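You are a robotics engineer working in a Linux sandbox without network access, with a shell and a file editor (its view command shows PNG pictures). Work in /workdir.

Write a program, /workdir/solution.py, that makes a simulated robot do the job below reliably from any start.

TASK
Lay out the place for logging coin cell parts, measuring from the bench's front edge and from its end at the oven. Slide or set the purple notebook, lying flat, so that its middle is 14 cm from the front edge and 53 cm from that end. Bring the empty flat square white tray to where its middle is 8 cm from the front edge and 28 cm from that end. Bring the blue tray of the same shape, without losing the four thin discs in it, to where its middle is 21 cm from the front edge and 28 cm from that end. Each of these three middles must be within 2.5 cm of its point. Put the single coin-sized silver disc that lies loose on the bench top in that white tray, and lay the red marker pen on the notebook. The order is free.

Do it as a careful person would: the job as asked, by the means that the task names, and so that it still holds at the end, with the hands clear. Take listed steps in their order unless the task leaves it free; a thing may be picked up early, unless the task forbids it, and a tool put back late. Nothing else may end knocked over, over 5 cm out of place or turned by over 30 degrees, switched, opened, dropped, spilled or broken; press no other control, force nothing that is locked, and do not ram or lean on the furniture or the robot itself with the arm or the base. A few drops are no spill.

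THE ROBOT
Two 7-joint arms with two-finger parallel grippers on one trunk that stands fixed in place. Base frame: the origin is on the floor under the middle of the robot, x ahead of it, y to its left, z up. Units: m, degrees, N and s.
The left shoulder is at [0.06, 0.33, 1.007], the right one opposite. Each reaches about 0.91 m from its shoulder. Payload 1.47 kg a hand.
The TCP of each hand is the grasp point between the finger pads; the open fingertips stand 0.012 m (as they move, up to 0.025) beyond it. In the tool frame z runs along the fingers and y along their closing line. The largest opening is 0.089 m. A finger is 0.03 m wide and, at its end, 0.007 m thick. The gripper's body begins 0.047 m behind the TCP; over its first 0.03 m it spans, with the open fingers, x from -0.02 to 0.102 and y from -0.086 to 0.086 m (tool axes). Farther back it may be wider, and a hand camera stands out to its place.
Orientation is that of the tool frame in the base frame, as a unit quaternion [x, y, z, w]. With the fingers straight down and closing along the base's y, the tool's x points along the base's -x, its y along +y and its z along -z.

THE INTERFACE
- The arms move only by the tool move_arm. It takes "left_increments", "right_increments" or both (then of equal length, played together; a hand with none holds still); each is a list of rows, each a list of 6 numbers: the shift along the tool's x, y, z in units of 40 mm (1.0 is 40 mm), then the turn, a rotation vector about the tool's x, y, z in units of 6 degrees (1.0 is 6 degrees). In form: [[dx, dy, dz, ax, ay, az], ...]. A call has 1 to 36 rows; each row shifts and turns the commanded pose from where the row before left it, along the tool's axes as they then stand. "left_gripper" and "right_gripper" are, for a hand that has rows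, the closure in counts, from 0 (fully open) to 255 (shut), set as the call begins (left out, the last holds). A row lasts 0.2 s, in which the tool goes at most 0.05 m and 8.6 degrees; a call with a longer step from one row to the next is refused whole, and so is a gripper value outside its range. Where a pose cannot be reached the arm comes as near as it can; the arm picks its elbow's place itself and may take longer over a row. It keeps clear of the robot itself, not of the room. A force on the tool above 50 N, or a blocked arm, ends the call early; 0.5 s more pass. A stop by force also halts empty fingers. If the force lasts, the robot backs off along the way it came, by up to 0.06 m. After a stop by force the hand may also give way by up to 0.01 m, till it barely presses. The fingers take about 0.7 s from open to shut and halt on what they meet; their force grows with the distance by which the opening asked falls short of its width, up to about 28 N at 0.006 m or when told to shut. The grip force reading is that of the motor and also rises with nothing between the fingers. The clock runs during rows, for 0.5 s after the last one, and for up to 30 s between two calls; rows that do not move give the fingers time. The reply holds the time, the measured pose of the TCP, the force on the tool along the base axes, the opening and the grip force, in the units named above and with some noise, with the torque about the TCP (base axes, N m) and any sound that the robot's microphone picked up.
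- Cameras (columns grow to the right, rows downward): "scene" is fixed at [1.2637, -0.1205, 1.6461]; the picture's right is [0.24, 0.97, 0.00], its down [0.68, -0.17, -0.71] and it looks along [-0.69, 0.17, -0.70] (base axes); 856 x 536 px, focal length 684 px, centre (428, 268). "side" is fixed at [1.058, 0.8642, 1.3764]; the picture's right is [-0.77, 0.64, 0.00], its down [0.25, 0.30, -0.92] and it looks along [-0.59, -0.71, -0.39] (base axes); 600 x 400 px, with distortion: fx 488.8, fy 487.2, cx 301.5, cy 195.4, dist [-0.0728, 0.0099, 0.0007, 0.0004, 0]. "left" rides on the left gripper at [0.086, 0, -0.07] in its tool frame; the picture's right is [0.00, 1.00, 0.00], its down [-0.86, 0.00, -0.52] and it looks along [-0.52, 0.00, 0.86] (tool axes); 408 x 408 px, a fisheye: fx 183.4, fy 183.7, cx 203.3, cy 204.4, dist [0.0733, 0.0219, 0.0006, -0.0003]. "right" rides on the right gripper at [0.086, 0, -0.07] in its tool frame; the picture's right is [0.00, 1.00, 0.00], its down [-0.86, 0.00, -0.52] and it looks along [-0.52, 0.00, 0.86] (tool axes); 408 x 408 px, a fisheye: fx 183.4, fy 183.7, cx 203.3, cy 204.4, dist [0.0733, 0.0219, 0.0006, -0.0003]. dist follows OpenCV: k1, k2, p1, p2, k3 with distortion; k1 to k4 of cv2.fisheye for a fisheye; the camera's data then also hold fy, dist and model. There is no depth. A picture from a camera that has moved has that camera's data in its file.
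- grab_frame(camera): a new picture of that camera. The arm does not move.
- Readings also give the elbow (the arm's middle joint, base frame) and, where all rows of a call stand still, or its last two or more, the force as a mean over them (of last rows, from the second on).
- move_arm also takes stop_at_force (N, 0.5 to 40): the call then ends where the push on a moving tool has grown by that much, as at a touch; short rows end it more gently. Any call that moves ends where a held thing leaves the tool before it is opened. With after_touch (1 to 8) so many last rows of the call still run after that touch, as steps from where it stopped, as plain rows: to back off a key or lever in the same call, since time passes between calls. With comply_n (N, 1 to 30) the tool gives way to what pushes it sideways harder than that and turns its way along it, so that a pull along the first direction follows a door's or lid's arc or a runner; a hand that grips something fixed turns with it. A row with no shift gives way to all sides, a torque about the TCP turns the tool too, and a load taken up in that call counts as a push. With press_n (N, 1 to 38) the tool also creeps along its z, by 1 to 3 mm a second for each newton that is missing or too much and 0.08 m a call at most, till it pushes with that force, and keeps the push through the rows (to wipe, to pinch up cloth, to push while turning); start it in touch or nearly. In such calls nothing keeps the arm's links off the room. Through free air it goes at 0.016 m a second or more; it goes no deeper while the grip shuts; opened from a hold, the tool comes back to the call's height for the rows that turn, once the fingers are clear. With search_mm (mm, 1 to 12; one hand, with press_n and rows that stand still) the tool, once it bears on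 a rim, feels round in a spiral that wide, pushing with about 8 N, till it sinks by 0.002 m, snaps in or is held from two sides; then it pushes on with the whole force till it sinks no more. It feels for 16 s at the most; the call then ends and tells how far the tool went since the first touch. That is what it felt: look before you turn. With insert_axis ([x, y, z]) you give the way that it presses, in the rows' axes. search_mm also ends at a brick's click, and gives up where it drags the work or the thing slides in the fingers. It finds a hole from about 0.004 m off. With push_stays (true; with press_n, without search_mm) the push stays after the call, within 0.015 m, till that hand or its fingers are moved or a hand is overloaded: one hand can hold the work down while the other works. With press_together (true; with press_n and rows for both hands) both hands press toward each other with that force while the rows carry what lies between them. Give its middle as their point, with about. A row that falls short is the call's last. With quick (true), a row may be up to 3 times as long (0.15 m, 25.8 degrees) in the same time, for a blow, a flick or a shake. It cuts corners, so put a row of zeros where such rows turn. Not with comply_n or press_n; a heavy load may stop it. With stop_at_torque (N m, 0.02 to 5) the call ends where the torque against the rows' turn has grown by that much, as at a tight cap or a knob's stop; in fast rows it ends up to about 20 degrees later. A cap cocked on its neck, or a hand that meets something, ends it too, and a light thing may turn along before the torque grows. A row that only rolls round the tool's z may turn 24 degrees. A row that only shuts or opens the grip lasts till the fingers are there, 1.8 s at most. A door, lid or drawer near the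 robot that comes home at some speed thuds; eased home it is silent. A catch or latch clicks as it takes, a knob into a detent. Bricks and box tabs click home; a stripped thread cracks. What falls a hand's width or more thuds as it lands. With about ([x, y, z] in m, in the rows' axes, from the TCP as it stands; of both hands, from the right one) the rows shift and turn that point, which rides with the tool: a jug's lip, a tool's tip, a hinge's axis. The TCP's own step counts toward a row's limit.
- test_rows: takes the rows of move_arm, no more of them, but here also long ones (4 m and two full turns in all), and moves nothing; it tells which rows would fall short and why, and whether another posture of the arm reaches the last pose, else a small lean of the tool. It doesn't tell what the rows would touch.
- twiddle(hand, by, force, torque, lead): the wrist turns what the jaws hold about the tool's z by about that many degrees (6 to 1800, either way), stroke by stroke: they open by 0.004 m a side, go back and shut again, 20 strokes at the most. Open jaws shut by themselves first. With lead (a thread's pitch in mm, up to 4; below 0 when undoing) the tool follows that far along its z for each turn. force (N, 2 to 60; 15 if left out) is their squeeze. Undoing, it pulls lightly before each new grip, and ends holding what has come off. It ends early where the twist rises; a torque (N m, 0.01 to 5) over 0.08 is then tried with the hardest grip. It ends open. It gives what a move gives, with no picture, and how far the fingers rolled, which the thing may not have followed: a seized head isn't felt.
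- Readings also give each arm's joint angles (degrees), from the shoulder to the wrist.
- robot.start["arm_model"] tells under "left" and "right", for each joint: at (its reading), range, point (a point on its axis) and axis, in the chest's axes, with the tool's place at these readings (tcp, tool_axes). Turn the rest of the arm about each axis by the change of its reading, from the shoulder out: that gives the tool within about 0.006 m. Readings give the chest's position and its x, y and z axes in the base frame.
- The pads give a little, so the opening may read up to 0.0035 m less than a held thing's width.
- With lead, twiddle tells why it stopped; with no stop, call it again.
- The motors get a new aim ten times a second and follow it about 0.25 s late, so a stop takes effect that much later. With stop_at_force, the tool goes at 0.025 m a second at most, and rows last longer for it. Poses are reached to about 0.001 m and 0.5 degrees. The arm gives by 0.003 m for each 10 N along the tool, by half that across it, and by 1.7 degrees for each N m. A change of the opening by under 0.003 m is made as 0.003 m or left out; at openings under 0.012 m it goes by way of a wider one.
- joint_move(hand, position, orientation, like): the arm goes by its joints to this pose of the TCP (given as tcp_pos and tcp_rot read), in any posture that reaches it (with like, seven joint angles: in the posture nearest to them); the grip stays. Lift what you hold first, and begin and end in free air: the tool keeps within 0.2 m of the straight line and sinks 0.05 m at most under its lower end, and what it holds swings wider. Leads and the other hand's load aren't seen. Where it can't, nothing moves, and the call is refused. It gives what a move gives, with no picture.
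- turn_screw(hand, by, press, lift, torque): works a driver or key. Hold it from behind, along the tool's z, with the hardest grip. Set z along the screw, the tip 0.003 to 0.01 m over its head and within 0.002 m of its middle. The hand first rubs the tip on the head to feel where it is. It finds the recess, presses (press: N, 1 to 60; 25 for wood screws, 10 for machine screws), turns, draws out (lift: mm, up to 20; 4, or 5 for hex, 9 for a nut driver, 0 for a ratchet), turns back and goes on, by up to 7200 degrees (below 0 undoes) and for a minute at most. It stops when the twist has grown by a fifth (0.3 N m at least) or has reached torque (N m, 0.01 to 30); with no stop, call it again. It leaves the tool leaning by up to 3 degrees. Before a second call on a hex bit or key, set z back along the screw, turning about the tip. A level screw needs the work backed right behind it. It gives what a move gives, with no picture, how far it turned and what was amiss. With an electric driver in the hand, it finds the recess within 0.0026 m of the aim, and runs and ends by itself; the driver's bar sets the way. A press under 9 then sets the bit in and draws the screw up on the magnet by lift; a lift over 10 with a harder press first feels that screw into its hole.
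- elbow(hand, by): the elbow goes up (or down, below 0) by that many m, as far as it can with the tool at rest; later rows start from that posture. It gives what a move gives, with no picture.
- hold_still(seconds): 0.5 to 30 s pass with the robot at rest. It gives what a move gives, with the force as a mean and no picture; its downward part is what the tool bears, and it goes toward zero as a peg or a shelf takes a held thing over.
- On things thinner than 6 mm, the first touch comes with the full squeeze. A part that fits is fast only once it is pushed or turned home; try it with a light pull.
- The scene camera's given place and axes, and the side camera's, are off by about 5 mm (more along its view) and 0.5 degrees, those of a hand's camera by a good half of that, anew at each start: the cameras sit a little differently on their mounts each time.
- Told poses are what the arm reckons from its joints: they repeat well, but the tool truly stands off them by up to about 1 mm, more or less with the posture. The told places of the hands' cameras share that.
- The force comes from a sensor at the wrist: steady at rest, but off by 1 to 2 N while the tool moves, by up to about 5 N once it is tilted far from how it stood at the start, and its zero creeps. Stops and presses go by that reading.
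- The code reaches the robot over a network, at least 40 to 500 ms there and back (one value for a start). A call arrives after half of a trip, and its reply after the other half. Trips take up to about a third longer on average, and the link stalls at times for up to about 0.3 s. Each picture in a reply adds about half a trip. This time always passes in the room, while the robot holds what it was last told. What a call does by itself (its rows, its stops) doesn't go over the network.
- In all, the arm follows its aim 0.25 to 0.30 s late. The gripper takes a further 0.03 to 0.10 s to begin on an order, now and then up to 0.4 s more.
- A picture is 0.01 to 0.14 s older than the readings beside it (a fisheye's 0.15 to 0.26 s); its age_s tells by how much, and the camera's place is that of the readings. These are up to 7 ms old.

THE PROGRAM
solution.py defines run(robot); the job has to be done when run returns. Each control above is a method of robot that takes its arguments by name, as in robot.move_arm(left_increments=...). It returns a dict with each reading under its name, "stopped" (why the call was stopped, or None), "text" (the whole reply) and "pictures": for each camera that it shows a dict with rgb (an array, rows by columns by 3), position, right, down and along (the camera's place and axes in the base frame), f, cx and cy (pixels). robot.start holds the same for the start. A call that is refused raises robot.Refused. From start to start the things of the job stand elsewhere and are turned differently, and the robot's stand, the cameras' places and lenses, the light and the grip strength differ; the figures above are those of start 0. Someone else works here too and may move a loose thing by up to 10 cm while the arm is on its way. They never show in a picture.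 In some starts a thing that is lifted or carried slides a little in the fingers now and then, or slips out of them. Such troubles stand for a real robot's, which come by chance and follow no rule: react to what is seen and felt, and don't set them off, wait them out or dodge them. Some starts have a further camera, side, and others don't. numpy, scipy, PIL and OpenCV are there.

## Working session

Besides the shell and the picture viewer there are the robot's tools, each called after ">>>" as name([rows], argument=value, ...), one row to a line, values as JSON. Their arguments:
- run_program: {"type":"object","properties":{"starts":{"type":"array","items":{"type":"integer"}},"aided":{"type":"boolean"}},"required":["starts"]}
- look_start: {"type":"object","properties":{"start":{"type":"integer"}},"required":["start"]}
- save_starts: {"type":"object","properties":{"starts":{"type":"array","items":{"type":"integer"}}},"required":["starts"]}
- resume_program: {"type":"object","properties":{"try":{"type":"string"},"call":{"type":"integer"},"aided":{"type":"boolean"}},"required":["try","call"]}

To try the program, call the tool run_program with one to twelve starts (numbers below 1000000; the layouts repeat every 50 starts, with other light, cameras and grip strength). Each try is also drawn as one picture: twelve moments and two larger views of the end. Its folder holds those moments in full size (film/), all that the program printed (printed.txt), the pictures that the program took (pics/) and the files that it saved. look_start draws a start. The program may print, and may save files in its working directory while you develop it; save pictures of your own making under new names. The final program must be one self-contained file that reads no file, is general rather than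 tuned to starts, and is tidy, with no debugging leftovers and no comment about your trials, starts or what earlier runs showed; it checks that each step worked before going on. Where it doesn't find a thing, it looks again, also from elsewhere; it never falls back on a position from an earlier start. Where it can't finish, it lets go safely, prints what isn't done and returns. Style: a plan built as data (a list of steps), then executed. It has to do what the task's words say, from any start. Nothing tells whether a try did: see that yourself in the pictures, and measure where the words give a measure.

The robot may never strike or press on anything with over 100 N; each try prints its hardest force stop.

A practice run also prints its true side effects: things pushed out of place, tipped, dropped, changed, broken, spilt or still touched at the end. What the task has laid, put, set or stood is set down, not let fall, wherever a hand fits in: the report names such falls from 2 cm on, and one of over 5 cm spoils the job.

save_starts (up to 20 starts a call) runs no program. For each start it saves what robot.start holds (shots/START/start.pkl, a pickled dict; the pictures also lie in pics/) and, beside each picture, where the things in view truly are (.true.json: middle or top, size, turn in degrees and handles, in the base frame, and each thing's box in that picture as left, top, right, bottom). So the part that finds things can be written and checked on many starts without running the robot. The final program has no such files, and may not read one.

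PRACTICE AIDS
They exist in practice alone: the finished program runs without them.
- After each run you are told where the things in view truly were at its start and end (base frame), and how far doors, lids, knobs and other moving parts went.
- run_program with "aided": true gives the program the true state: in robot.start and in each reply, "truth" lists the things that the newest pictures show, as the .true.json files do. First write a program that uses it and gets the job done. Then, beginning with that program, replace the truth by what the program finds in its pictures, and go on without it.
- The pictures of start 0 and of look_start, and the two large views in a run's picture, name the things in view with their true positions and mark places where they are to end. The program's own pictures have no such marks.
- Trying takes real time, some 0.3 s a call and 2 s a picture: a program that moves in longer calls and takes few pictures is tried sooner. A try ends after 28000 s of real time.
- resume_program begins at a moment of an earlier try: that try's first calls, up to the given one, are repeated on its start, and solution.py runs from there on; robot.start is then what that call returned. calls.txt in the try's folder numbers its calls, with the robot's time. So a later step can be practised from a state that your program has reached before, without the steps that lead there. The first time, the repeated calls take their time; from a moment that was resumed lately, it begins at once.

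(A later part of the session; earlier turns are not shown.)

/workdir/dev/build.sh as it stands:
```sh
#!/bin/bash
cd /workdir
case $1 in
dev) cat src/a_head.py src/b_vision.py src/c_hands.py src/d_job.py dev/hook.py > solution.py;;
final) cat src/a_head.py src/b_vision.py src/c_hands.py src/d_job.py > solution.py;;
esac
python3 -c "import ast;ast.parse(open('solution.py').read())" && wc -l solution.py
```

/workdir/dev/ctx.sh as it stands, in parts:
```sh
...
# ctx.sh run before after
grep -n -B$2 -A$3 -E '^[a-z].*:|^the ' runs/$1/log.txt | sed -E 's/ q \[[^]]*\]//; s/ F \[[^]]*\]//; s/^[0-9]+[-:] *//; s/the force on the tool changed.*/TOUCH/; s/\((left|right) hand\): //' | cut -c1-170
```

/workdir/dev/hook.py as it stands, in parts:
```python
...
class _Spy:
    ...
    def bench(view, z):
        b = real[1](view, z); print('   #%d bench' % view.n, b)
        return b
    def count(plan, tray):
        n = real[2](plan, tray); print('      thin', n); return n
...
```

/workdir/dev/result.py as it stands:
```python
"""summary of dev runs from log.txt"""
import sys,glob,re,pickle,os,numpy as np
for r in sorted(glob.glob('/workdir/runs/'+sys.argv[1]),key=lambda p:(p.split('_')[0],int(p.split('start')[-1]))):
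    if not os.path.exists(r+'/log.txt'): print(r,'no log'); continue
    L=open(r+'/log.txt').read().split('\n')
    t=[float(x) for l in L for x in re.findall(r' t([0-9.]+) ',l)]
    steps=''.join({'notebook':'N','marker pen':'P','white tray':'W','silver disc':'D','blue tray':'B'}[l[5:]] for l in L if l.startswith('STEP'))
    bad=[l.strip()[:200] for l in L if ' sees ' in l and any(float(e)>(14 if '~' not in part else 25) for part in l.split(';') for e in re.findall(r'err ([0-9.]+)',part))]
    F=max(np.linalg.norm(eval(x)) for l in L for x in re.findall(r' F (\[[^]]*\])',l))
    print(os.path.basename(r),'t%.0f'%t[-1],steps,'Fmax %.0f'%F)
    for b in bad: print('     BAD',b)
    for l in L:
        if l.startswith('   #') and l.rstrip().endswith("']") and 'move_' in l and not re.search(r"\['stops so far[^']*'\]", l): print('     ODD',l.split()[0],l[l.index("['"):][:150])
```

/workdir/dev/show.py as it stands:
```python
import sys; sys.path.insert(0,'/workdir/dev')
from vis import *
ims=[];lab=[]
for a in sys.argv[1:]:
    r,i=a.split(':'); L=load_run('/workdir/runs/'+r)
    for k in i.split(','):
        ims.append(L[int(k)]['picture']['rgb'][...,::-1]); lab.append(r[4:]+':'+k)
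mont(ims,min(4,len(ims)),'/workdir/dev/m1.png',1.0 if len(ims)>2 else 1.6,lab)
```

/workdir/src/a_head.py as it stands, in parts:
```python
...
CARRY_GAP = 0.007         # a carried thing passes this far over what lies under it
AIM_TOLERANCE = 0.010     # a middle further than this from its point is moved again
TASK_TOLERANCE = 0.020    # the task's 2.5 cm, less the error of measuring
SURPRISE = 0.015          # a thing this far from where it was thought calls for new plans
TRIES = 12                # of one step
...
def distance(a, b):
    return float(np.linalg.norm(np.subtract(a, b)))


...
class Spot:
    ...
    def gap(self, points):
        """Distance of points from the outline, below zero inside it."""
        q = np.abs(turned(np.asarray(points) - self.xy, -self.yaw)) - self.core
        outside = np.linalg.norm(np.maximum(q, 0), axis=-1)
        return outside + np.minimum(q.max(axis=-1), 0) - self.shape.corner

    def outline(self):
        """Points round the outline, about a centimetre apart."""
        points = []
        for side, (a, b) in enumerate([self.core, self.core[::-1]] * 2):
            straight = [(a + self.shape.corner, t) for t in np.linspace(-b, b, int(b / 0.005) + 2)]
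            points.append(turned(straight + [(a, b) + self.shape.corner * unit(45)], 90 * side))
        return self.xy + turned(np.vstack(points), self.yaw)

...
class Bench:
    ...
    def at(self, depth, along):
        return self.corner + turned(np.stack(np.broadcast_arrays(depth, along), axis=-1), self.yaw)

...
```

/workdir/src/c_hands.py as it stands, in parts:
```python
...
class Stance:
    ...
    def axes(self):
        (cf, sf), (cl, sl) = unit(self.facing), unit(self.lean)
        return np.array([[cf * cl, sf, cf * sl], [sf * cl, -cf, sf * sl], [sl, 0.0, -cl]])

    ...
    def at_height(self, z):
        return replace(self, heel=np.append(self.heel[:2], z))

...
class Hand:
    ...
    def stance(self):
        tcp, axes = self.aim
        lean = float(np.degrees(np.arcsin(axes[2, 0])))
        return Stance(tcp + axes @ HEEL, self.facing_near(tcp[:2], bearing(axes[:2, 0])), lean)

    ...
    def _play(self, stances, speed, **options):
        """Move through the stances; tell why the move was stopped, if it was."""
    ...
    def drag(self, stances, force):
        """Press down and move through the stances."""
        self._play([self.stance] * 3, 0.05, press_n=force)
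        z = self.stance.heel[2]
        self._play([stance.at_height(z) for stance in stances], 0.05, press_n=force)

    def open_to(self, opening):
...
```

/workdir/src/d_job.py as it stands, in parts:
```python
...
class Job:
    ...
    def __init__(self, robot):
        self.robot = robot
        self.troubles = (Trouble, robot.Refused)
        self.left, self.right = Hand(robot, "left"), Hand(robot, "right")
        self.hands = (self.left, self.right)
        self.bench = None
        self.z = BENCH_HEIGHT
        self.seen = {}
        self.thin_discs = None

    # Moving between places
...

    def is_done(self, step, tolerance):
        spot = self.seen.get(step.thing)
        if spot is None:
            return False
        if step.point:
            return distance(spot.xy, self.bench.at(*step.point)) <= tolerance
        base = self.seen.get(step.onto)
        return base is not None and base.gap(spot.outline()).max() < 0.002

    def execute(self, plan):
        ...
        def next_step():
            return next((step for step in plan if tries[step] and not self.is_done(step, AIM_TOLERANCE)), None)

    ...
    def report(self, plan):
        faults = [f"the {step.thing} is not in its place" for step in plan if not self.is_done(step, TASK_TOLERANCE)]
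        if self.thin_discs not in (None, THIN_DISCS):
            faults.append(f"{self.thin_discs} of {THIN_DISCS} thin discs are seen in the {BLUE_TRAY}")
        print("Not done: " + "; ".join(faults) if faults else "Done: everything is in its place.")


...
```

```bash
cd /workdir && python3 - <<'E'
def rep(a,b,cnt=1):
    global s
    assert s.count(a)==cnt,(a,s.count(a))
    s=s.replace(a,b)
p='src/c_hands.py'; s=open(p).read()
rep('''        """Press down and move through the stances."""
        self._play([self.stance] * 3, 0.05, press_n=force)
        z = self.stance.heel[2]
        self._play([stance.at_height(z) for stance in stances], 0.05, press_n=force)
''','''        """Press straight down and move through the stances; stop where something catches."""
        press = {"press_n": force, "insert_axis": (-self.stance.axes[2]).tolist()}
        self._play([self.stance] * 3, 0.05, **press)
        z = self.stance.heel[2]
        self._play([stance.at_height(z) for stance in stances], 0.05, stop_at_force=15.0, **press)
''')
open(p,'w').write(s)
p='src/d_job.py'; s=open(p).read()
rep('''        self.seen = {}
''','''        self.seen = {}
        self.settled = set()
''')
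rep('''    def is_done(self, step, tolerance):
        spot = self.seen.get(step.thing)
        if spot is None:
            return False
        if step.point:
            return distance(spot.xy, self.bench.at(*step.point)) <= tolerance
        base = self.seen.get(step.onto)
        return base is not None and base.gap(spot.outline()).max() < 0.002
''','''    def is_done(self, step):
        """Whether the newest pictures show the thing in its place."""
        spot = self.seen.get(step.thing)
        if spot is None:
            return False
        if step.onto:
            return step.onto in self.seen and self.seen[step.onto].gap(spot.outline()).max() < 0.002
        error = distance(spot.xy, self.bench.at(*step.point))
        if error <= AIM_TOLERANCE:
            self.settled.add(step)
        return step in self.settled and error <= KEEP_TOLERANCE
''')
rep("self.is_done(step, AIM_TOLERANCE)","self.is_done(step)",2)
rep("self.is_done(step, TASK_TOLERANCE)","self.is_done(step)")
open(p,'w').write(s)
p='src/a_head.py'; s=open(p).read()
rep('''AIM_TOLERANCE = 0.010     # a middle further than this from its point is moved again
TASK_TOLERANCE = 0.020    # the task's 2.5 cm, less the error of measuring
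''','''AIM_TOLERANCE = 0.009     # a middle is brought this near to its point
KEEP_TOLERANCE = 0.015    # and has to stay this near: the task's 2.5 cm, less the error of measuring
''')
open(p,'w').write(s)
E
dev/build.sh dev
```

```text
1318 solution.py
```

>>> run_program(starts=[19,21,22,23,25,26,27,28,29], aided=true)

```text
start 19: the program ran to its end; ended at 282 s after 140 calls; force stops 0; side effects: none; picture: runs/014_start19/film.png
truly, at the start (base frame, m): notebook middle [0.583, 0.498, 0.866], turned -90.0 degrees; front strip of the bench top [0.62, 0.7, 0.86], turned -90.0 degrees; cell parts tray middle [0.534, -0.169, 0.867], turned -176.0 degrees; cell parts tray middle [0.69, -0.205, 0.867], turned 18.0 degrees; coin cell can middle [0.725, 0.028, 0.861], turned -39.0 degrees; marker pen middle [0.539, 0.027, 0.869], turned -164.0 degrees
truly, at the end (base frame, m): notebook middle [0.63, 0.186, 0.866], turned -86.0 degrees; front strip of the bench top [0.62, 0.7, 0.86], turned -90.0 degrees; cell parts tray middle [0.562, -0.069, 0.867], turned 180.0 degrees; cell parts tray middle [0.694, -0.07, 0.867], turned 90.0 degrees; coin cell can middle [0.563, -0.066, 0.865], turned -39.0 degrees; marker pen middle [0.635, 0.182, 0.882], turned -176.0 degrees; coin cell spacer middle [0.678, -0.087, 0.864], turned 90.0 degrees; stirring rod middle [0.78, 0.25, 0.863], turned -88.0 degrees; coin cell spacer middle [0.709, -0.087, 0.864], turned 90.0 degrees; coin cell spacer middle [0.678, -0.054, 0.864], turned 90.0 degrees; coin cell spacer middle [0.709, -0.054, 0.864], turned 90.0 degrees
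truly, parts that move: mixer cup slides from 0 (shut) to 3 (open) mm: -0 at the start, -0 to -0 on the way, -0 at the end; pellet press power button slides from 0 (shut) to 2 (open) mm: -0 at the start, -0 to -0 on the way, -0 at the end; pellet press release button slides from 0 (shut) to 2 (open) mm: -0 at the start, -0 to -0 on the way, -0 at the end; pellet press start button slides from 0 (shut) to 2 (open) mm: -0 at the start, -0 to -0 on the way, -0 at the end; pellet press guard door turns from 0 (shut) to 115 (open) degrees: 0 at the start, 0 to 0 on the way, 0 at the end; top bench unit drawer slides from 0 (shut) to 475 (open) mm: 0 at the start, 0 to 0 on the way, 0 at the end; stirrer plate heat dial turns from 270 (shut) to 0 (open) degrees: 270 at the start, 270 to 270 on the way, 270 at the end; second bench unit drawer slides from 0 (shut) to 475 (open) mm: 0 at the start, 0 to 0 on the way, 0 at the end
white tray: the white tray is not where it was last seen
Done: everything is in its place.

start 21: the program ran to its end; ended at 220 s after 138 calls; force stops 0; side effects: none; picture: runs/014_start21/film.png
truly, at the start (base frame, m): notebook middle [0.589, 0.478, 0.866], turned -90.0 degrees; front strip of the bench top [0.57, 0.65, 0.86], turned -90.0 degrees; cell parts tray middle [0.553, -0.246, 0.867], turned 75.0 degrees; cell parts tray middle [0.681, -0.266, 0.867], turned -18.0 degrees; coin cell can middle [0.606, -0.035, 0.861], turned 156.0 degrees; marker pen middle [0.51, -0.015, 0.869], turned -15.0 degrees; stirring rod middle [0.73, 0.2, 0.863], turned -88.0 degrees; pellet press power button middle [0.83, 0.145, 0.955], slid to -0.0 (shut 0.0, open 0.002); coin cell spacer middle [0.66, -0.276, 0.864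], turned -18.0 degrees; coin cell spacer middle [0.669, -0.247, 0.864], turned -18.0 degrees
truly, at the end (base frame, m): notebook middle [0.572, 0.138, 0.866], turned -96.0 degrees; front strip of the bench top [0.57, 0.65, 0.86], turned -90.0 degrees; cell parts tray middle [0.513, -0.119, 0.867], turned 90.0 degrees; cell parts tray middle [0.64, -0.12, 0.867], turned 0.0 degrees; coin cell can middle [0.511, -0.119, 0.865], turned 156.0 degrees; marker pen middle [0.575, 0.132, 0.882], turned -5.0 degrees; coin cell spacer middle [0.623, -0.136, 0.864], turned 0.0 degrees; coin cell spacer middle [0.623, -0.105, 0.864], turned 0.0 degrees; coin cell spacer middle [0.656, -0.136, 0.864], turned 0.0 degrees; coin cell spacer middle [0.656, -0.105, 0.864], turned 0.0 degrees; stirring rod middle [0.73, 0.2, 0.863], turned -88.0 degrees
truly, parts that move: pellet press power button slides from 0 (shut) to 2 (open) mm: -0 at the start, -0 to -0 on the way, -0 at the end; mixer cup slides from 0 (shut) to 3 (open) mm: -0 at the start, -0 to -0 on the way, -0 at the end; stirrer plate heat dial turns from 270 (shut) to 0 (open) degrees: 270 at the start, 270 to 270 on the way, 270 at the end; stirrer plate stir dial turns from 0 (shut) to 180 (open) degrees: 0 at the start, 0 to 0 on the way, 0 at the end; top bench unit drawer slides from 0 (shut) to 475 (open) mm: 0 at the start, 0 to 0 on the way, 0 at the end; pellet press release button slides from 0 (shut) to 2 (open) mm: -0 at the start, -0 to -0 on the way, -0 at the end; pellet press start button slides from 0 (shut) to 2 (open) mm: -0 at the start, -0 to -0 on the way, -0 at the end; pellet press guard door turns from 0 (shut) to 115 (open) degrees: 0 at the start, 0 to 0 on the way, 0 at the end
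white tray: the white tray is not where it was last seen
Done: everything is in its place.

start 22: the program ran to its end; ended at 234 s after 119 calls; force stops 0; side effects: none; picture: runs/014_start22/film.png
truly, at the start (base frame, m): notebook middle [0.613, 0.222, 0.866], turned -90.0 degrees; front strip of the bench top [0.67, 0.7, 0.86], turned -90.0 degrees; cell parts tray middle [0.597, -0.161, 0.867], turned 103.0 degrees; cell parts tray middle [0.798, -0.178, 0.867], turned 98.0 degrees; coin cell can middle [0.781, 0.0, 0.861], turned 101.0 degrees; marker pen middle [0.687, 0.004, 0.869], turned 2.0 degrees; coin cell spacer middle [0.785, -0.197, 0.864], turned 98.0 degrees; coin cell spacer middle [0.781, -0.164, 0.864], turned 98.0 degrees; coin cell spacer middle [0.816, -0.193, 0.864], turned 98.0 degrees; coin cell spacer middle [0.812, -0.16, 0.864], turned 98.0 degrees
truly, at the end (base frame, m): notebook middle [0.665, 0.189, 0.866], turned -88.0 degrees; front strip of the bench top [0.67, 0.7, 0.86], turned -90.0 degrees; cell parts tray middle [0.611, -0.067, 0.867], turned 90.0 degrees; cell parts tray middle [0.74, -0.068, 0.867], turned 90.0 degrees; coin cell can middle [0.61, -0.065, 0.865], turned 105.0 degrees; marker pen middle [0.669, 0.184, 0.882], turned 2.0 degrees; coin cell spacer middle [0.726, -0.084, 0.864], turned 90.0 degrees
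truly, parts that move: mixer cup slides from 0 (shut) to 3 (open) mm: -0 at the start, -0 to -0 on the way, -0 at the end; pellet press power button slides from 0 (shut) to 2 (open) mm: -0 at the start, -0 to -0 on the way, -0 at the end; pellet press release button slides from 0 (shut) to 2 (open) mm: -0 at the start, -0 to -0 on the way, -0 at the end; top bench unit drawer slides from 0 (shut) to 475 (open) mm: 0 at the start, 0 to 0 on the way, 0 at the end; stirrer plate stir dial turns from 0 (shut) to 180 (open) degrees: 0 at the start, 0 to 0 on the way, 0 at the end; stirrer plate heat dial turns from 270 (shut) to 0 (open) degrees: 270 at the start, 270 to 270 on the way, 270 at the end
Done: everything is in its place.

start 23: the program ran to its end; ended at 272 s after 143 calls; force stops 0; side effects: none; picture: runs/014_start23/film.png
truly, at the start (base frame, m): notebook middle [0.618, 0.418, 0.866], turned -90.0 degrees; front strip of the bench top [0.62, 0.7, 0.86], turned -90.0 degrees; cell parts tray middle [0.535, -0.203, 0.867], turned -114.0 degrees; cell parts tray middle [0.661, -0.245, 0.867], turned -35.0 degrees; coin cell can middle [0.726, 0.031, 0.861], turned -180.0 degrees; marker pen middle [0.56, 0.035, 0.869], turned -15.0 degrees; coin cell spacer middle [0.638, -0.248, 0.864], turned -35.0 degrees; coin cell spacer middle [0.656, -0.223, 0.864], turned -35.0 degrees; coin cell spacer middle [0.665, -0.267, 0.864], turned -35.0 degrees; coin cell spacer middle [0.683, -0.242, 0.864], turned -35.0 degrees
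truly, at the end (base frame, m): notebook middle [0.628, 0.187, 0.866], turned -94.0 degrees; front strip of the bench top [0.62, 0.7, 0.86], turned -90.0 degrees; cell parts tray middle [0.559, -0.065, 0.867], turned -90.0 degrees; cell parts tray middle [0.689, -0.066, 0.867], turned 0.0 degrees; coin cell can middle [0.558, -0.065, 0.865], turned -178.0 degrees; marker pen middle [0.615, 0.158, 0.883], turned -6.0 degrees; coin cell spacer middle [0.672, -0.082, 0.864], turned 0.0 degrees; stirring rod middle [0.78, 0.25, 0.863], turned -88.0 degrees; coin cell spacer middle [0.672, -0.051, 0.864], turned 0.0 degrees; coin cell spacer middle [0.706, -0.082, 0.864], turned 0.0 degrees; coin cell spacer middle [0.706, -0.051, 0.864], turned 0.0 degrees
truly, parts that move: mixer cup slides from 0 (shut) to 3 (open) mm: -0 at the start, -0 to -0 on the way, -0 at the end; pellet press power button slides from 0 (shut) to 2 (open) mm: -0 at the start, -0 to -0 on the way, -0 at the end; pellet press release button slides from 0 (shut) to 2 (open) mm: -0 at the start, -0 to -0 on the way, -0 at the end; top bench unit drawer slides from 0 (shut) to 475 (open) mm: 0 at the start, 0 to 0 on the way, 0 at the end; pellet press guard door turns from 0 (shut) to 115 (open) degrees: 0 at the start, 0 to 0 on the way, 0 at the end; pellet press start button slides from 0 (shut) to 2 (open) mm: -0 at the start, -0 to -0 on the way, -0 at the end; stirrer plate heat dial turns from 270 (shut) to 0 (open) degrees: 270 at the start, 270 to 270 on the way, 270 at the end; second bench unit drawer slides from 0 (shut) to 475 (open) mm: 0 at the start, 0 to 0 on the way, 0 at the end
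marker pen: the left hand has no proper hold (opening 0.0000 m)
white tray: the right hand has no proper hold (opening 0.0000 m)
Done: everything is in its place.

start 25: the program ran to its end; ended at 174 s after 103 calls; force stops 0; side effects: none; picture: runs/014_start25/film.png
truly, at the start (base frame, m): notebook middle [0.561, 0.188, 0.866], turned -90.0 degrees; front strip of the bench top [0.62, 0.6, 0.86], turned -90.0 degrees; cell parts tray middle [0.525, -0.305, 0.867], turned -29.0 degrees; cell parts tray middle [0.694, -0.273, 0.867], turned -98.0 degrees; coin cell can middle [0.656, -0.084, 0.861], turned 49.0 degrees; marker pen middle [0.56, -0.065, 0.869], turned -15.0 degrees; coin cell spacer middle [0.681, -0.254, 0.864], turned -98.0 degrees; coin cell spacer middle [0.676, -0.287, 0.864], turned -98.0 degrees; coin cell spacer middle [0.711, -0.258, 0.864], turned -98.0 degrees; coin cell spacer middle [0.707, -0.291, 0.864], turned -98.0 degrees
truly, at the end (base frame, m): notebook middle [0.626, 0.09, 0.866], turned -81.0 degrees; front strip of the bench top [0.62, 0.6, 0.86], turned -90.0 degrees; cell parts tray middle [0.563, -0.168, 0.867], turned 0.0 degrees; cell parts tray middle [0.691, -0.168, 0.867], turned -90.0 degrees; coin cell can middle [0.56, -0.169, 0.865], turned 49.0 degrees; marker pen middle [0.631, 0.085, 0.882], turned 9.0 degrees; coin cell spacer middle [0.675, -0.184, 0.864], turned -92.0 degrees; coin cell spacer middle [0.676, -0.151, 0.864], turned -93.0 degrees; coin cell spacer middle [0.706, -0.184, 0.864], turned -91.0 degrees; coin cell spacer middle [0.707, -0.152, 0.864], turned -93.0 degrees; stirring rod middle [0.78, 0.15, 0.863], turned -88.0 degrees
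truly, parts that move: mixer cup slides from 0 (shut) to 3 (open) mm: -0 at the start, -0 to -0 on the way, -0 at the end; top bench unit drawer slides from 0 (shut) to 475 (open) mm: 0 at the start, 0 to 0 on the way, 0 at the end; pellet press power button slides from 0 (shut) to 2 (open) mm: -0 at the start, -0 to -0 on the way, -0 at the end; stirrer plate heat dial turns from 270 (shut) to 0 (open) degrees: 270 at the start, 270 to 270 on the way, 270 at the end; stirrer plate stir dial turns from 0 (shut) to 180 (open) degrees: 0 at the start, 0 to 0 on the way, 0 at the end
Done: everything is in its place.

start 26: the program ran to its end; ended at 189 s after 112 calls; force stops 0; side effects: none; picture: runs/014_start26/film.png
truly, at the start (base frame, m): notebook middle [0.649, 0.248, 0.866], turned -90.0 degrees; front strip of the bench top [0.67, 0.65, 0.86], turned -90.0 degrees; cell parts tray middle [0.591, -0.218, 0.867], turned 11.0 degrees; cell parts tray middle [0.742, -0.213, 0.867], turned -6.0 degrees; coin cell can middle [0.79, -0.007, 0.861], turned 12.0 degrees; marker pen middle [0.61, -0.015, 0.869], turned -15.0 degrees; teaspoon middle [0.84, 0.78, 0.867], turned -86.0 degrees
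truly, at the end (base frame, m): notebook middle [0.669, 0.14, 0.866], turned -87.0 degrees; front strip of the bench top [0.67, 0.65, 0.86], turned -90.0 degrees; cell parts tray middle [0.61, -0.117, 0.867], turned 0.0 degrees; cell parts tray middle [0.74, -0.116, 0.867], turned 0.0 degrees; coin cell can middle [0.608, -0.112, 0.865], turned 26.0 degrees; marker pen middle [0.674, 0.138, 0.882], turned 3.0 degrees; coin cell spacer middle [0.723, -0.133, 0.864], turned 0.0 degrees; coin cell spacer middle [0.724, -0.102, 0.864], turned 0.0 degrees; coin cell spacer middle [0.756, -0.133, 0.864], turned 0.0 degrees
truly, parts that move: mixer cup slides from 0 (shut) to 3 (open) mm: -0 at the start, -0 to -0 on the way, -0 at the end; pellet press power button slides from 0 (shut) to 2 (open) mm: -0 at the start, -0 to -0 on the way, -0 at the end; pellet press release button slides from 0 (shut) to 2 (open) mm: -0 at the start, -0 to -0 on the way, -0 at the end; pellet press start button slides from 0 (shut) to 2 (open) mm: -0 at the start, -0 to -0 on the way, -0 at the end; pellet press guard door turns from 0 (shut) to 115 (open) degrees: 0 at the start, 0 to 0 on the way, 0 at the end; stirrer plate heat dial turns from 270 (shut) to 0 (open) degrees: 270 at the start, 270 to 270 on the way, 270 at the end; stirrer plate stir dial turns from 0 (shut) to 180 (open) degrees: 0 at the start, 0 to 0 on the way, 0 at the end
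Done: everything is in its place.

start 27: the program ran to its end; ended at 611 s after 353 calls; force stops 0; side effects: none; picture: runs/014_start27/film.png
truly, at the start (base frame, m): notebook middle [0.576, 0.426, 0.866], turned -90.0 degrees; front strip of the bench top [0.57, 0.6, 0.86], turned -90.0 degrees; cell parts tray middle [0.501, -0.27, 0.867], turned 138.0 degrees; cell parts tray middle [0.659, -0.3, 0.867], turned 62.0 degrees; coin cell can middle [0.7, -0.017, 0.861], turned -50.0 degrees; marker pen middle [0.551, -0.055, 0.869], turned 174.0 degrees; stirring rod middle [0.73, 0.15, 0.863], turned -88.0 degrees; coin cell spacer middle [0.638, -0.308, 0.864], turned 62.0 degrees; coin cell spacer middle [0.653, -0.279, 0.864], turned 62.0 degrees; coin cell spacer middle [0.665, -0.323, 0.864], turned 62.0 degrees
truly, at the end (base frame, m): notebook middle [0.609, 0.028, 0.866], turned -58.0 degrees; front strip of the bench top [0.57, 0.6, 0.86], turned -90.0 degrees; cell parts tray middle [0.514, -0.171, 0.867], turned -180.0 degrees; cell parts tray middle [0.643, -0.166, 0.867], turned 0.0 degrees; coin cell can middle [0.51, -0.17, 0.865], turned -65.0 degrees; marker pen middle [0.548, -0.101, 0.868], turned 172.0 degrees; coin cell spacer middle [0.625, -0.182, 0.864], turned 0.0 degrees; coin cell spacer middle [0.625, -0.151, 0.864], turned 0.0 degrees; coin cell spacer middle [0.659, -0.181, 0.864], turned 0.0 degrees; coin cell spacer middle [0.658, -0.151, 0.864], turned 0.0 degrees; stirring rod middle [0.734, 0.15, 0.863], turned -86.0 degrees
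truly, parts that move: mixer cup slides from 0 (shut) to 3 (open) mm: -0 at the start, -0 to -0 on the way, -0 at the end; stirrer plate heat dial turns from 270 (shut) to 0 (open) degrees: 270 at the start, 270 to 270 on the way, 270 at the end; top bench unit drawer slides from 0 (shut) to 475 (open) mm: 0 at the start, 0 to 0 on the way, 0 at the end; stirrer plate stir dial turns from 0 (shut) to 180 (open) degrees: 0 at the start, 0 to 0 on the way, 0 at the end; pellet press power button slides from 0 (shut) to 2 (open) mm: -0 at the start, -0 to -0 on the way, -0 at the end; pellet press release button slides from 0 (shut) to 2 (open) mm: -0 at the start, -0 to -0 on the way, -0 at the end; pellet press guard door turns from 0 (shut) to 115 (open) degrees: 0 at the start, 0 to 0 on the way, 0 at the end; pellet press start button slides from 0 (shut) to 2 (open) mm: -0 at the start, -0 to -0 on the way, -0 at the end
notebook: the fingers met something on their way down
notebook: the fingers met something on their way down
notebook: the fingers met something on their way down
notebook: the fingers met something on their way down
notebook: the fingers met something on their way down
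notebook: the fingers met something on their way down
notebook: the fingers met something on their way down
notebook: the fingers met something on their way down
notebook: the fingers met something on their way down
notebook: the fingers met something on their way down
notebook: the fingers met something on their way down
marker pen: the fingers met something on their way down
marker pen: the fingers met something on their way down
marker pen: the fingers met something on their way down
marker pen: the fingers met something on their way down
marker pen: the fingers met something on their way down
marker pen: the fingers met something on their way down
marker pen: the fingers met something on their way down
marker pen: the fingers met something on their way down
marker pen: the fingers met something on their way down
marker pen: the fingers met something on their way down
marker pen: the fingers met something on their way down
marker pen: the fingers met something on their way down
Not done: the notebook is not in its place; the marker pen is not in its place

start 28: the program ran to its end; ended at 201 s after 127 calls; force stops 0; side effects: none; picture: runs/014_start28/film.png
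truly, at the start (base frame, m): notebook middle [0.593, 0.3, 0.866], turned -90.0 degrees; front strip of the bench top [0.57, 0.6, 0.86], turned -90.0 degrees; cell parts tray middle [0.478, -0.313, 0.867], turned -174.0 degrees; cell parts tray middle [0.649, -0.313, 0.867], turned -142.0 degrees; coin cell can middle [0.674, -0.08, 0.861], turned -112.0 degrees; marker pen middle [0.494, -0.059, 0.869], turned -7.0 degrees; coin cell spacer middle [0.627, -0.31, 0.864], turned -142.0 degrees; coin cell spacer middle [0.653, -0.29, 0.864], turned -142.0 degrees; coin cell spacer middle [0.646, -0.335, 0.864], turned -142.0 degrees; stirring rod middle [0.73, 0.15, 0.863], turned -88.0 degrees; coin cell spacer middle [0.672, -0.314, 0.864], turned -142.0 degrees
truly, at the end (base frame, m): notebook middle [0.576, 0.089, 0.866], turned -92.0 degrees; front strip of the bench top [0.57, 0.6, 0.86], turned -90.0 degrees; cell parts tray middle [0.511, -0.166, 0.867], turned 180.0 degrees; cell parts tray middle [0.641, -0.172, 0.867], turned -90.0 degrees; coin cell can middle [0.509, -0.172, 0.865], turned -136.0 degrees; marker pen middle [0.578, 0.085, 0.882], turned -3.0 degrees; coin cell spacer middle [0.625, -0.187, 0.864], turned -90.0 degrees; coin cell spacer middle [0.625, -0.154, 0.864], turned -90.0 degrees; coin cell spacer middle [0.656, -0.188, 0.864], turned -91.0 degrees; coin cell spacer middle [0.656, -0.154, 0.864], turned -90.0 degrees; stirring rod middle [0.73, 0.15, 0.863], turned -88.0 degrees
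truly, parts that move: mixer cup slides from 0 (shut) to 3 (open) mm: -0 at the start, -0 to -0 on the way, -0 at the end; stirrer plate heat dial turns from 270 (shut) to 0 (open) degrees: 270 at the start, 270 to 270 on the way, 270 at the end; top bench unit drawer slides from 0 (shut) to 475 (open) mm: 0 at the start, 0 to 0 on the way, 0 at the end; stirrer plate stir dial turns from 0 (shut) to 180 (open) degrees: 0 at the start, 0 to 0 on the way, 0 at the end; pellet press power button slides from 0 (shut) to 2 (open) mm: -0 at the start, -0 to -0 on the way, -0 at the end; pellet press release button slides from 0 (shut) to 2 (open) mm: -0 at the start, -0 to -0 on the way, -0 at the end; pellet press guard door turns from 0 (shut) to 115 (open) degrees: 0 at the start, 0 to 0 on the way, 0 at the end; pellet press start button slides from 0 (shut) to 2 (open) mm: -0 at the start, -0 to -0 on the way, -0 at the end
Done: everything is in its place.

start 29: the program ran to its end; ended at 193 s after 126 calls; force stops 0; side effects: none; picture: runs/014_start29/film.png
truly, at the start (base frame, m): notebook middle [0.65, 0.328, 0.866], turned -90.0 degrees; front strip of the bench top [0.62, 0.65, 0.86], turned -90.0 degrees; cell parts tray middle [0.538, -0.211, 0.867], turned 108.0 degrees; cell parts tray middle [0.691, -0.261, 0.867], turned 55.0 degrees; coin cell can middle [0.716, -0.019, 0.861], turned 25.0 degrees; marker pen middle [0.56, -0.015, 0.869], turned -15.0 degrees; coin cell spacer middle [0.669, -0.267, 0.864], turned 55.0 degrees; coin cell spacer middle [0.688, -0.239, 0.864], turned 55.0 degrees; coin cell spacer middle [0.694, -0.284, 0.864], turned 55.0 degrees; coin cell spacer middle [0.713, -0.257, 0.864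], turned 55.0 degrees; teaspoon middle [0.79, 0.78, 0.867], turned -86.0 degrees
truly, at the end (base frame, m): notebook middle [0.629, 0.136, 0.866], turned -93.0 degrees; front strip of the bench top [0.62, 0.65, 0.86], turned -90.0 degrees; cell parts tray middle [0.561, -0.117, 0.867], turned 90.0 degrees; cell parts tray middle [0.692, -0.118, 0.867], turned 90.0 degrees; coin cell can middle [0.56, -0.115, 0.865], turned 23.0 degrees; marker pen middle [0.633, 0.133, 0.882], turned -3.0 degrees; coin cell spacer middle [0.677, -0.135, 0.864], turned 90.0 degrees; coin cell spacer middle [0.677, -0.102, 0.864], turned 90.0 degrees; coin cell spacer middle [0.708, -0.135, 0.864], turned 90.0 degrees; coin cell spacer middle [0.708, -0.102, 0.864], turned 90.0 degrees; stirring rod middle [0.78, 0.2, 0.863], turned -88.0 degrees
truly, parts that move: mixer cup slides from 0 (shut) to 3 (open) mm: -0 at the start, -0 to -0 on the way, -0 at the end; pellet press power button slides from 0 (shut) to 2 (open) mm: -0 at the start, -0 to -0 on the way, -0 at the end; pellet press release button slides from 0 (shut) to 2 (open) mm: -0 at the start, -0 to -0 on the way, -0 at the end; pellet press start button slides from 0 (shut) to 2 (open) mm: -0 at the start, -0 to -0 on the way, -0 at the end; pellet press guard door turns from 0 (shut) to 115 (open) degrees: 0 at the start, 0 to 0 on the way, 0 at the end; stirrer plate heat dial turns from 270 (shut) to 0 (open) degrees: 270 at the start, 270 to 270 on the way, 270 at the end; stirrer plate stir dial turns from 0 (shut) to 180 (open) degrees: 0 at the start, 0 to 0 on the way, 0 at the end
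Done: everything is in its place.
```

```bash
cd /workdir && python3 dev/result.py '014_*' | head -20; sed -E 's/ q \[[^]]*\]//; s/^ *//; s/.insert_axis.: \[[^]]*\]//; s/the force on the tool changed.*/TOUCH/' runs/014_start27/log.txt | cut -c1-190 | awk '/^STEP/{f=1} f' | head -50
```

```text
014_start19 t282 NNPWWDDB Fmax 12
014_start21 t220 NNNPWWDB Fmax 12
     BAD #80 v20 sees blue tray [ 0.68  -0.262] -18 err 4.1; white tray [ 0.557 -0.222] 76 err 33.8; silver disc~ [ 0.604 -0.034] 0 err 2.6 (0.2s)
014_start22 t234 NPWDDB Fmax 11
014_start23 t272 NPWWDDDB Fmax 11
014_start25 t173 NPWDB Fmax 11
014_start26 t189 NPWDDB Fmax 12
     BAD #21 v7 sees notebook [0.65  0.248] -0 err 0.6; white tray~ [ 0.578 -0.042] -15 err 176.2; marker pen~ [ 0.609 -0.012] -16 err 2.9; silver disc~ [ 0.788 -0.008] 0 err 1.9 (0.4s)
014_start27 t611 NNNNNNNNNNNNPPPPPPPPPPPPWDDB Fmax 11
014_start28 t201 NNNPWDB Fmax 11
014_start29 t193 NNPWDDB Fmax 11
STEP notebook
#19 t36.5 move_ r n7  pos [0.4341, -0.3304, 1.0827] w 0.0889 F [-0.8, 0.2, -0.2]  
#20 t38.2 move_ l n4  pos [0.5317, 0.4175, 1.0208] w 0.0889 F [-0.7, -0.4, 0.0]  
#21 v7 sees notebook [0.576 0.424] -0 err 1.7 (0.3s)
#22 t41.8 move_ l n11  pos [0.5768, 0.4252, 0.9363] w 0.0889 F [-0.4, -0.1, 0.1]  
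#23 v8 sees notebook [0.575 0.426] 0 err 1.3 (0.3s)
#24 t43.7 move_ l n1 {'left_gripper': 139} pos [0.5767, 0.4254, 0.9363] w 0.0408 F [-0.4, 0.1, 0.2]  
TRUE notebook now [0.575, 0.371, 0.866] yaw -90.0 tilt 0 (was [0.576, 0.426, 0.866] yaw -90.0)
#25 t44.8 move_ l n2  pos [0.5748, 0.4267, 0.9137] w 0.0408 F [-0.2, 0.1, -0.1]  
TRUE notebook now [0.575, 0.335, 0.866] yaw -90.0 tilt 0 (was [0.575, 0.371, 0.866] yaw -90.0)
#26 t47.0 move_ l n9 {'stop_at_force': 3.0} pos [0.5753, 0.4269, 0.8969] w 0.0408 F [-0.2, 0.0, 0.7]  8 (left hand): TOUCH
#27 t48.3 move_ l n3 {'press_n': 10.0, } pos [0.5757, 0.427, 0.8967] w 0.0416 F [-1.8, -0.3, 10.6]  
TRUE notebook now [0.609, 0.028, 0.866] yaw -58.0 tilt 0 (was [0.575, 0.335, 0.866] yaw -90.0)
TRUE marker pen now [0.548, -0.101, 0.868] yaw 172.0 tilt 145 (was [0.551, -0.055, 0.869] yaw 174.0)
#28 t62.1 move_ l n36 {'stop_at_force': 15.0, 'press_n': 10.0, } pos [0.5783, 0.1085, 0.8863] w 0.0429 F [-0.5, -0.8, 2.9]  35 (left hand): TOUCH
#29 t63.5 move_ l n3  pos [0.5779, 0.1093, 0.9332] w 0.0408 F [-0.2, -0.2, 0.1]  
#30 t64.8 move_ l n1 {'left_gripper': 0} pos [0.5781, 0.1095, 0.9335] w 0.0889 F [-0.2, -0.2, 0.1]  
#31 t68.5 move_ l n15  pos [0.535, 0.101, 1.018] w 0.0889 F [-0.2, 0.2, 0.1]  
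#32 v9 sees notebook [0.611 0.028] 32 err 1.6; marker pen~ [ 0.548 -0.099] 172 err 1.7 (0.3s)
STEP notebook
#33 t70.1 move_ l n2  pos [0.5714, 0.0497, 1.0184] w 0.0889 F [0.1, -0.5, 0.3]  
#34 v10 sees notebook [0.611 0.026] 32 err 2.7; white tray~ [ 0.501 -0.268] -43 err 2.4; marker pen [ 0.546 -0.099] 172 err 2.9 (0.3s)
#35 t73.3 move_ l n9  pos [0.433, 0.3299, 1.0811] w 0.0889 F [-0.4, -0.2, 0.3]  
#36 t76.4 move_ r n8  pos [0.5453, -0.1, 0.9353] w 0.0889 F [0.0, 0.2, 0.1]  
#37 v11 sees white tray~ [ 0.502 -0.271] -43 err 1.4; marker pen [ 0.546 -0.1  ] 172 err 2.2 (0.3s)
#38 t78.7 move_ r n1  pos [0.5447, -0.1005, 0.9342] w 0.0889 F [-0.4, 0.3, 0.5]  
#39 t80.0 move_ r n1 {'right_gripper': 134} pos [0.545, -0.1004, 0.9345] w 0.0429 F [-0.1, 0.1, 0.2]  
#40 t83.8 move_ r n17 {'stop_at_force': 3.0} pos [0.5446, -0.1008, 0.8968] w 0.0429 F [-0.7, -0.2, 0.6]  16 (right hand): TOUCH
notebook: the fingers met something on their way down
#41 t84.9 move_ r n2  pos [0.5446, -0.1003, 0.935] w 0.0429 F [-0.2, -0.1, -0.1]  
#42 t86.2 move_ r n1 {'right_gripper': 0} pos [0.545, -0.1011, 0.9349] w 0.0889 F [-0.4, 0.0, -0.3]  
#43 t88.5 move_ r n8  pos [0.4338, -0.3294, 1.0823] w 0.0889 F [-0.2, -0.4, 0.9]  
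#44 t91.7 move_ l n9  pos [0.5716, 0.0495, 1.0192] w 0.0889 F [-0.2, -0.3, 0.1]  
#45 v12 sees notebook [0.612 0.026] 32 err 3.7; white tray~ [ 0.502 -0.267] -42 err 2.7; marker pen [ 0.546 -0.098] 172 err 3.0 (0.4s)
STEP notebook
#46 t94.1 move_ l n1  pos [0.5724, 0.0486, 1.0196] w 0.0889 F [-0.4, -0.3, 0.2]  
#47 v13 sees notebook [0.611 0.027] 32 err 2.5; white tray~ [ 0.501 -0.269] -42 err 1.4; marker pen [ 0.546 -0.099] 172 err 2.9 (0.4s)
#48 t98.1 move_ l n9  pos [0.434, 0.3295, 1.0803] w 0.0889 F [-0.5, -0.4, 0.2]  
#49 t100.4 move_ r n8  pos [0.547, -0.0975, 0.9354] w 0.0889 F [-0.3, 0.1, 0.3]  
#50 v14 sees notebook [0.611 0.024] 33 err 4.1; white tray~ [ 0.503 -0.27 ] -43 err 1.5; marker pen [ 0.545 -0.1  ] 172 err 2.7; silver disc [ 0.702 -0.022] 0 err 4.2 (0.3s)
#51 t102.0 move_ r n1  pos [0.546, -0.0995, 0.9354] w 0.0889 F [0.0, 0.2, 0.2]  
#52 t103.3 move_ r n1 {'right_gripper': 134} pos [0.5459, -0.0995, 0.9354] w 0.0416 F [0.1, 0.0, 0.1]  
#53 t107.1 move_ r n17 {'stop_at_force': 3.0} pos [0.5459, -0.0993, 0.8966] w 0.0416 F [-0.2, -0.4, 1.0]  16 (right hand): TOUCH
notebook: the fingers met something on their way down
#54 t108.1 move_ r n2  pos [0.5455, -0.1, 0.9347] w 0.0416 F [-0.1, 0.1, 0.0]  
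#55 t109.4 move_ r n1 {'right_gripper': 0} pos [0.5458, -0.0998, 0.9351] w 0.0889 F [0.0, 0.3, 0.3]  
#56 t112.5 move_ r n8  pos [0.4354, -0.3286, 1.0832] w 0.0889 F [-0.2, -0.2, 0.2]  
#57 t115.2 move_ l n9  pos [0.5714, 0.0454, 1.0194] w 0.0889 F [-0.4, -0.3, 0.0]  
#58 v15 sees notebook [0.611 0.027] 32 err 2.7; white tray~ [ 0.502 -0.268] -42 err 2.5; marker pen [ 0.547 -0.099] 172 err 2.7 (0.3s)
STEP notebook
```

```bash
cd /workdir && for s in 25 28 21; do echo == $s; sed -E 's/ q \[[^]]*\]//; s/^ *//; s/.insert_axis.: \[[^]]*\]//; s/the force on the tool changed.*/TOUCH/; s/\(was.*//; s/.stop_at_force.: 15.0, //' runs/014_start$s/log.txt | awk '/^STEP marker/{exit} /press_n|TRUE note/' | cut -c1-150; done; python3 dev/show.py 014_start26:7 014_start27:11
```

```text
== 25
TRUE notebook now [0.567, 0.187, 0.866] yaw -90.0 tilt 0 
#27 t50.7 move_ l n3 {'press_n': 10.0, } pos [0.5647, 0.1833, 0.8967] w 0.0408 F [-0.6, 0.0, 8.9]  
TRUE notebook now [0.626, 0.09, 0.866] yaw -81.0 tilt 0 
#28 t56.6 move_ l n14 {'press_n': 10.0, } pos [0.6241, 0.0827, 0.8975] w 0.0413 F [-1.5, 2.9, 10.1]  
== 28
#27 t46.0 move_ l n3 {'press_n': 10.0, } pos [0.5963, 0.2966, 0.8968] w 0.0416 F [-2.4, -0.2, 10.2]  
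TRUE notebook now [0.579, 0.091, 0.866] yaw -92.0 tilt 0 
#28 t56.1 move_ l n25 {'press_n': 10.0, } pos [0.5729, 0.0849, 0.8963] w 0.0412 F [-0.9, 3.1, 10.4]  
TRUE notebook now [0.582, 0.089, 0.866] yaw -92.0 tilt 0 
#41 t73.3 move_ l n3 {'press_n': 10.0, } pos [0.5826, 0.0858, 0.8969] w 0.0388 F [3.0, -0.2, 6.8]  
#42 t75.1 move_ l n3 {'press_n': 10.0, } pos [0.5724, 0.0841, 0.8961] w 0.0412 F [-0.2, 0.4, 9.5]  
#55 t92.8 move_ l n3 {'press_n': 10.0, } pos [0.5819, 0.0843, 0.8967] w 0.0409 F [-1.8, 1.2, 11.0]  
TRUE notebook now [0.577, 0.089, 0.866] yaw -92.0 tilt 0 
#56 t94.0 move_ l n3 {'press_n': 10.0, } pos [0.5755, 0.0853, 0.8964] w 0.0412 F [3.2, 2.1, 8.9]  
== 21
TRUE notebook now [0.594, 0.479, 0.866] yaw -90.0 tilt 0 
#27 t48.3 move_ l n3 {'press_n': 10.0, } pos [0.5928, 0.4788, 0.8965] w 0.0413 F [-1.1, 1.2, 9.2]  
TRUE notebook now [0.579, 0.154, 0.866] yaw -96.0 tilt 0 
#28 t63.2 move_ l n36 {'press_n': 10.0, } pos [0.571, 0.15, 0.8965] w 0.0408 F [-0.4, 0.8, 9.2]  
TRUE notebook now [0.578, 0.137, 0.866] yaw -96.0 tilt 0 
#29 t64.7 move_ l n2 {'press_n': 10.0, } pos [0.5709, 0.133, 0.8965] w 0.0413 F [-0.9, 3.8, 10.2]  
TRUE notebook now [0.586, 0.137, 0.866] yaw -96.0 tilt 0 
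#42 t84.1 move_ l n3 {'press_n': 10.0, } pos [0.5809, 0.1345, 0.8976] w 0.0328 F [2.8, -1.2, 7.2]  
TRUE notebook now [0.579, 0.137, 0.866] yaw -96.0 tilt 0 
#43 t86.2 move_ l n4 {'press_n': 10.0, } pos [0.5696, 0.1336, 0.8964] w 0.0420 F [-0.4, 3.1, 11.7]  
TRUE notebook now [0.583, 0.137, 0.866] yaw -96.0 tilt 0 
#56 t104.6 move_ l n3 {'press_n': 10.0, } pos [0.5816, 0.1344, 0.8967] w 0.0408 F [-0.3, -0.1, 8.6]  
TRUE notebook now [0.572, 0.138, 0.866] yaw -96.0 tilt 0 
#57 t106.2 move_ l n4 {'press_n': 10.0, } pos [0.5701, 0.1341, 0.897] w 0.0408 F [0.8, 1.1, 11.4]  
```

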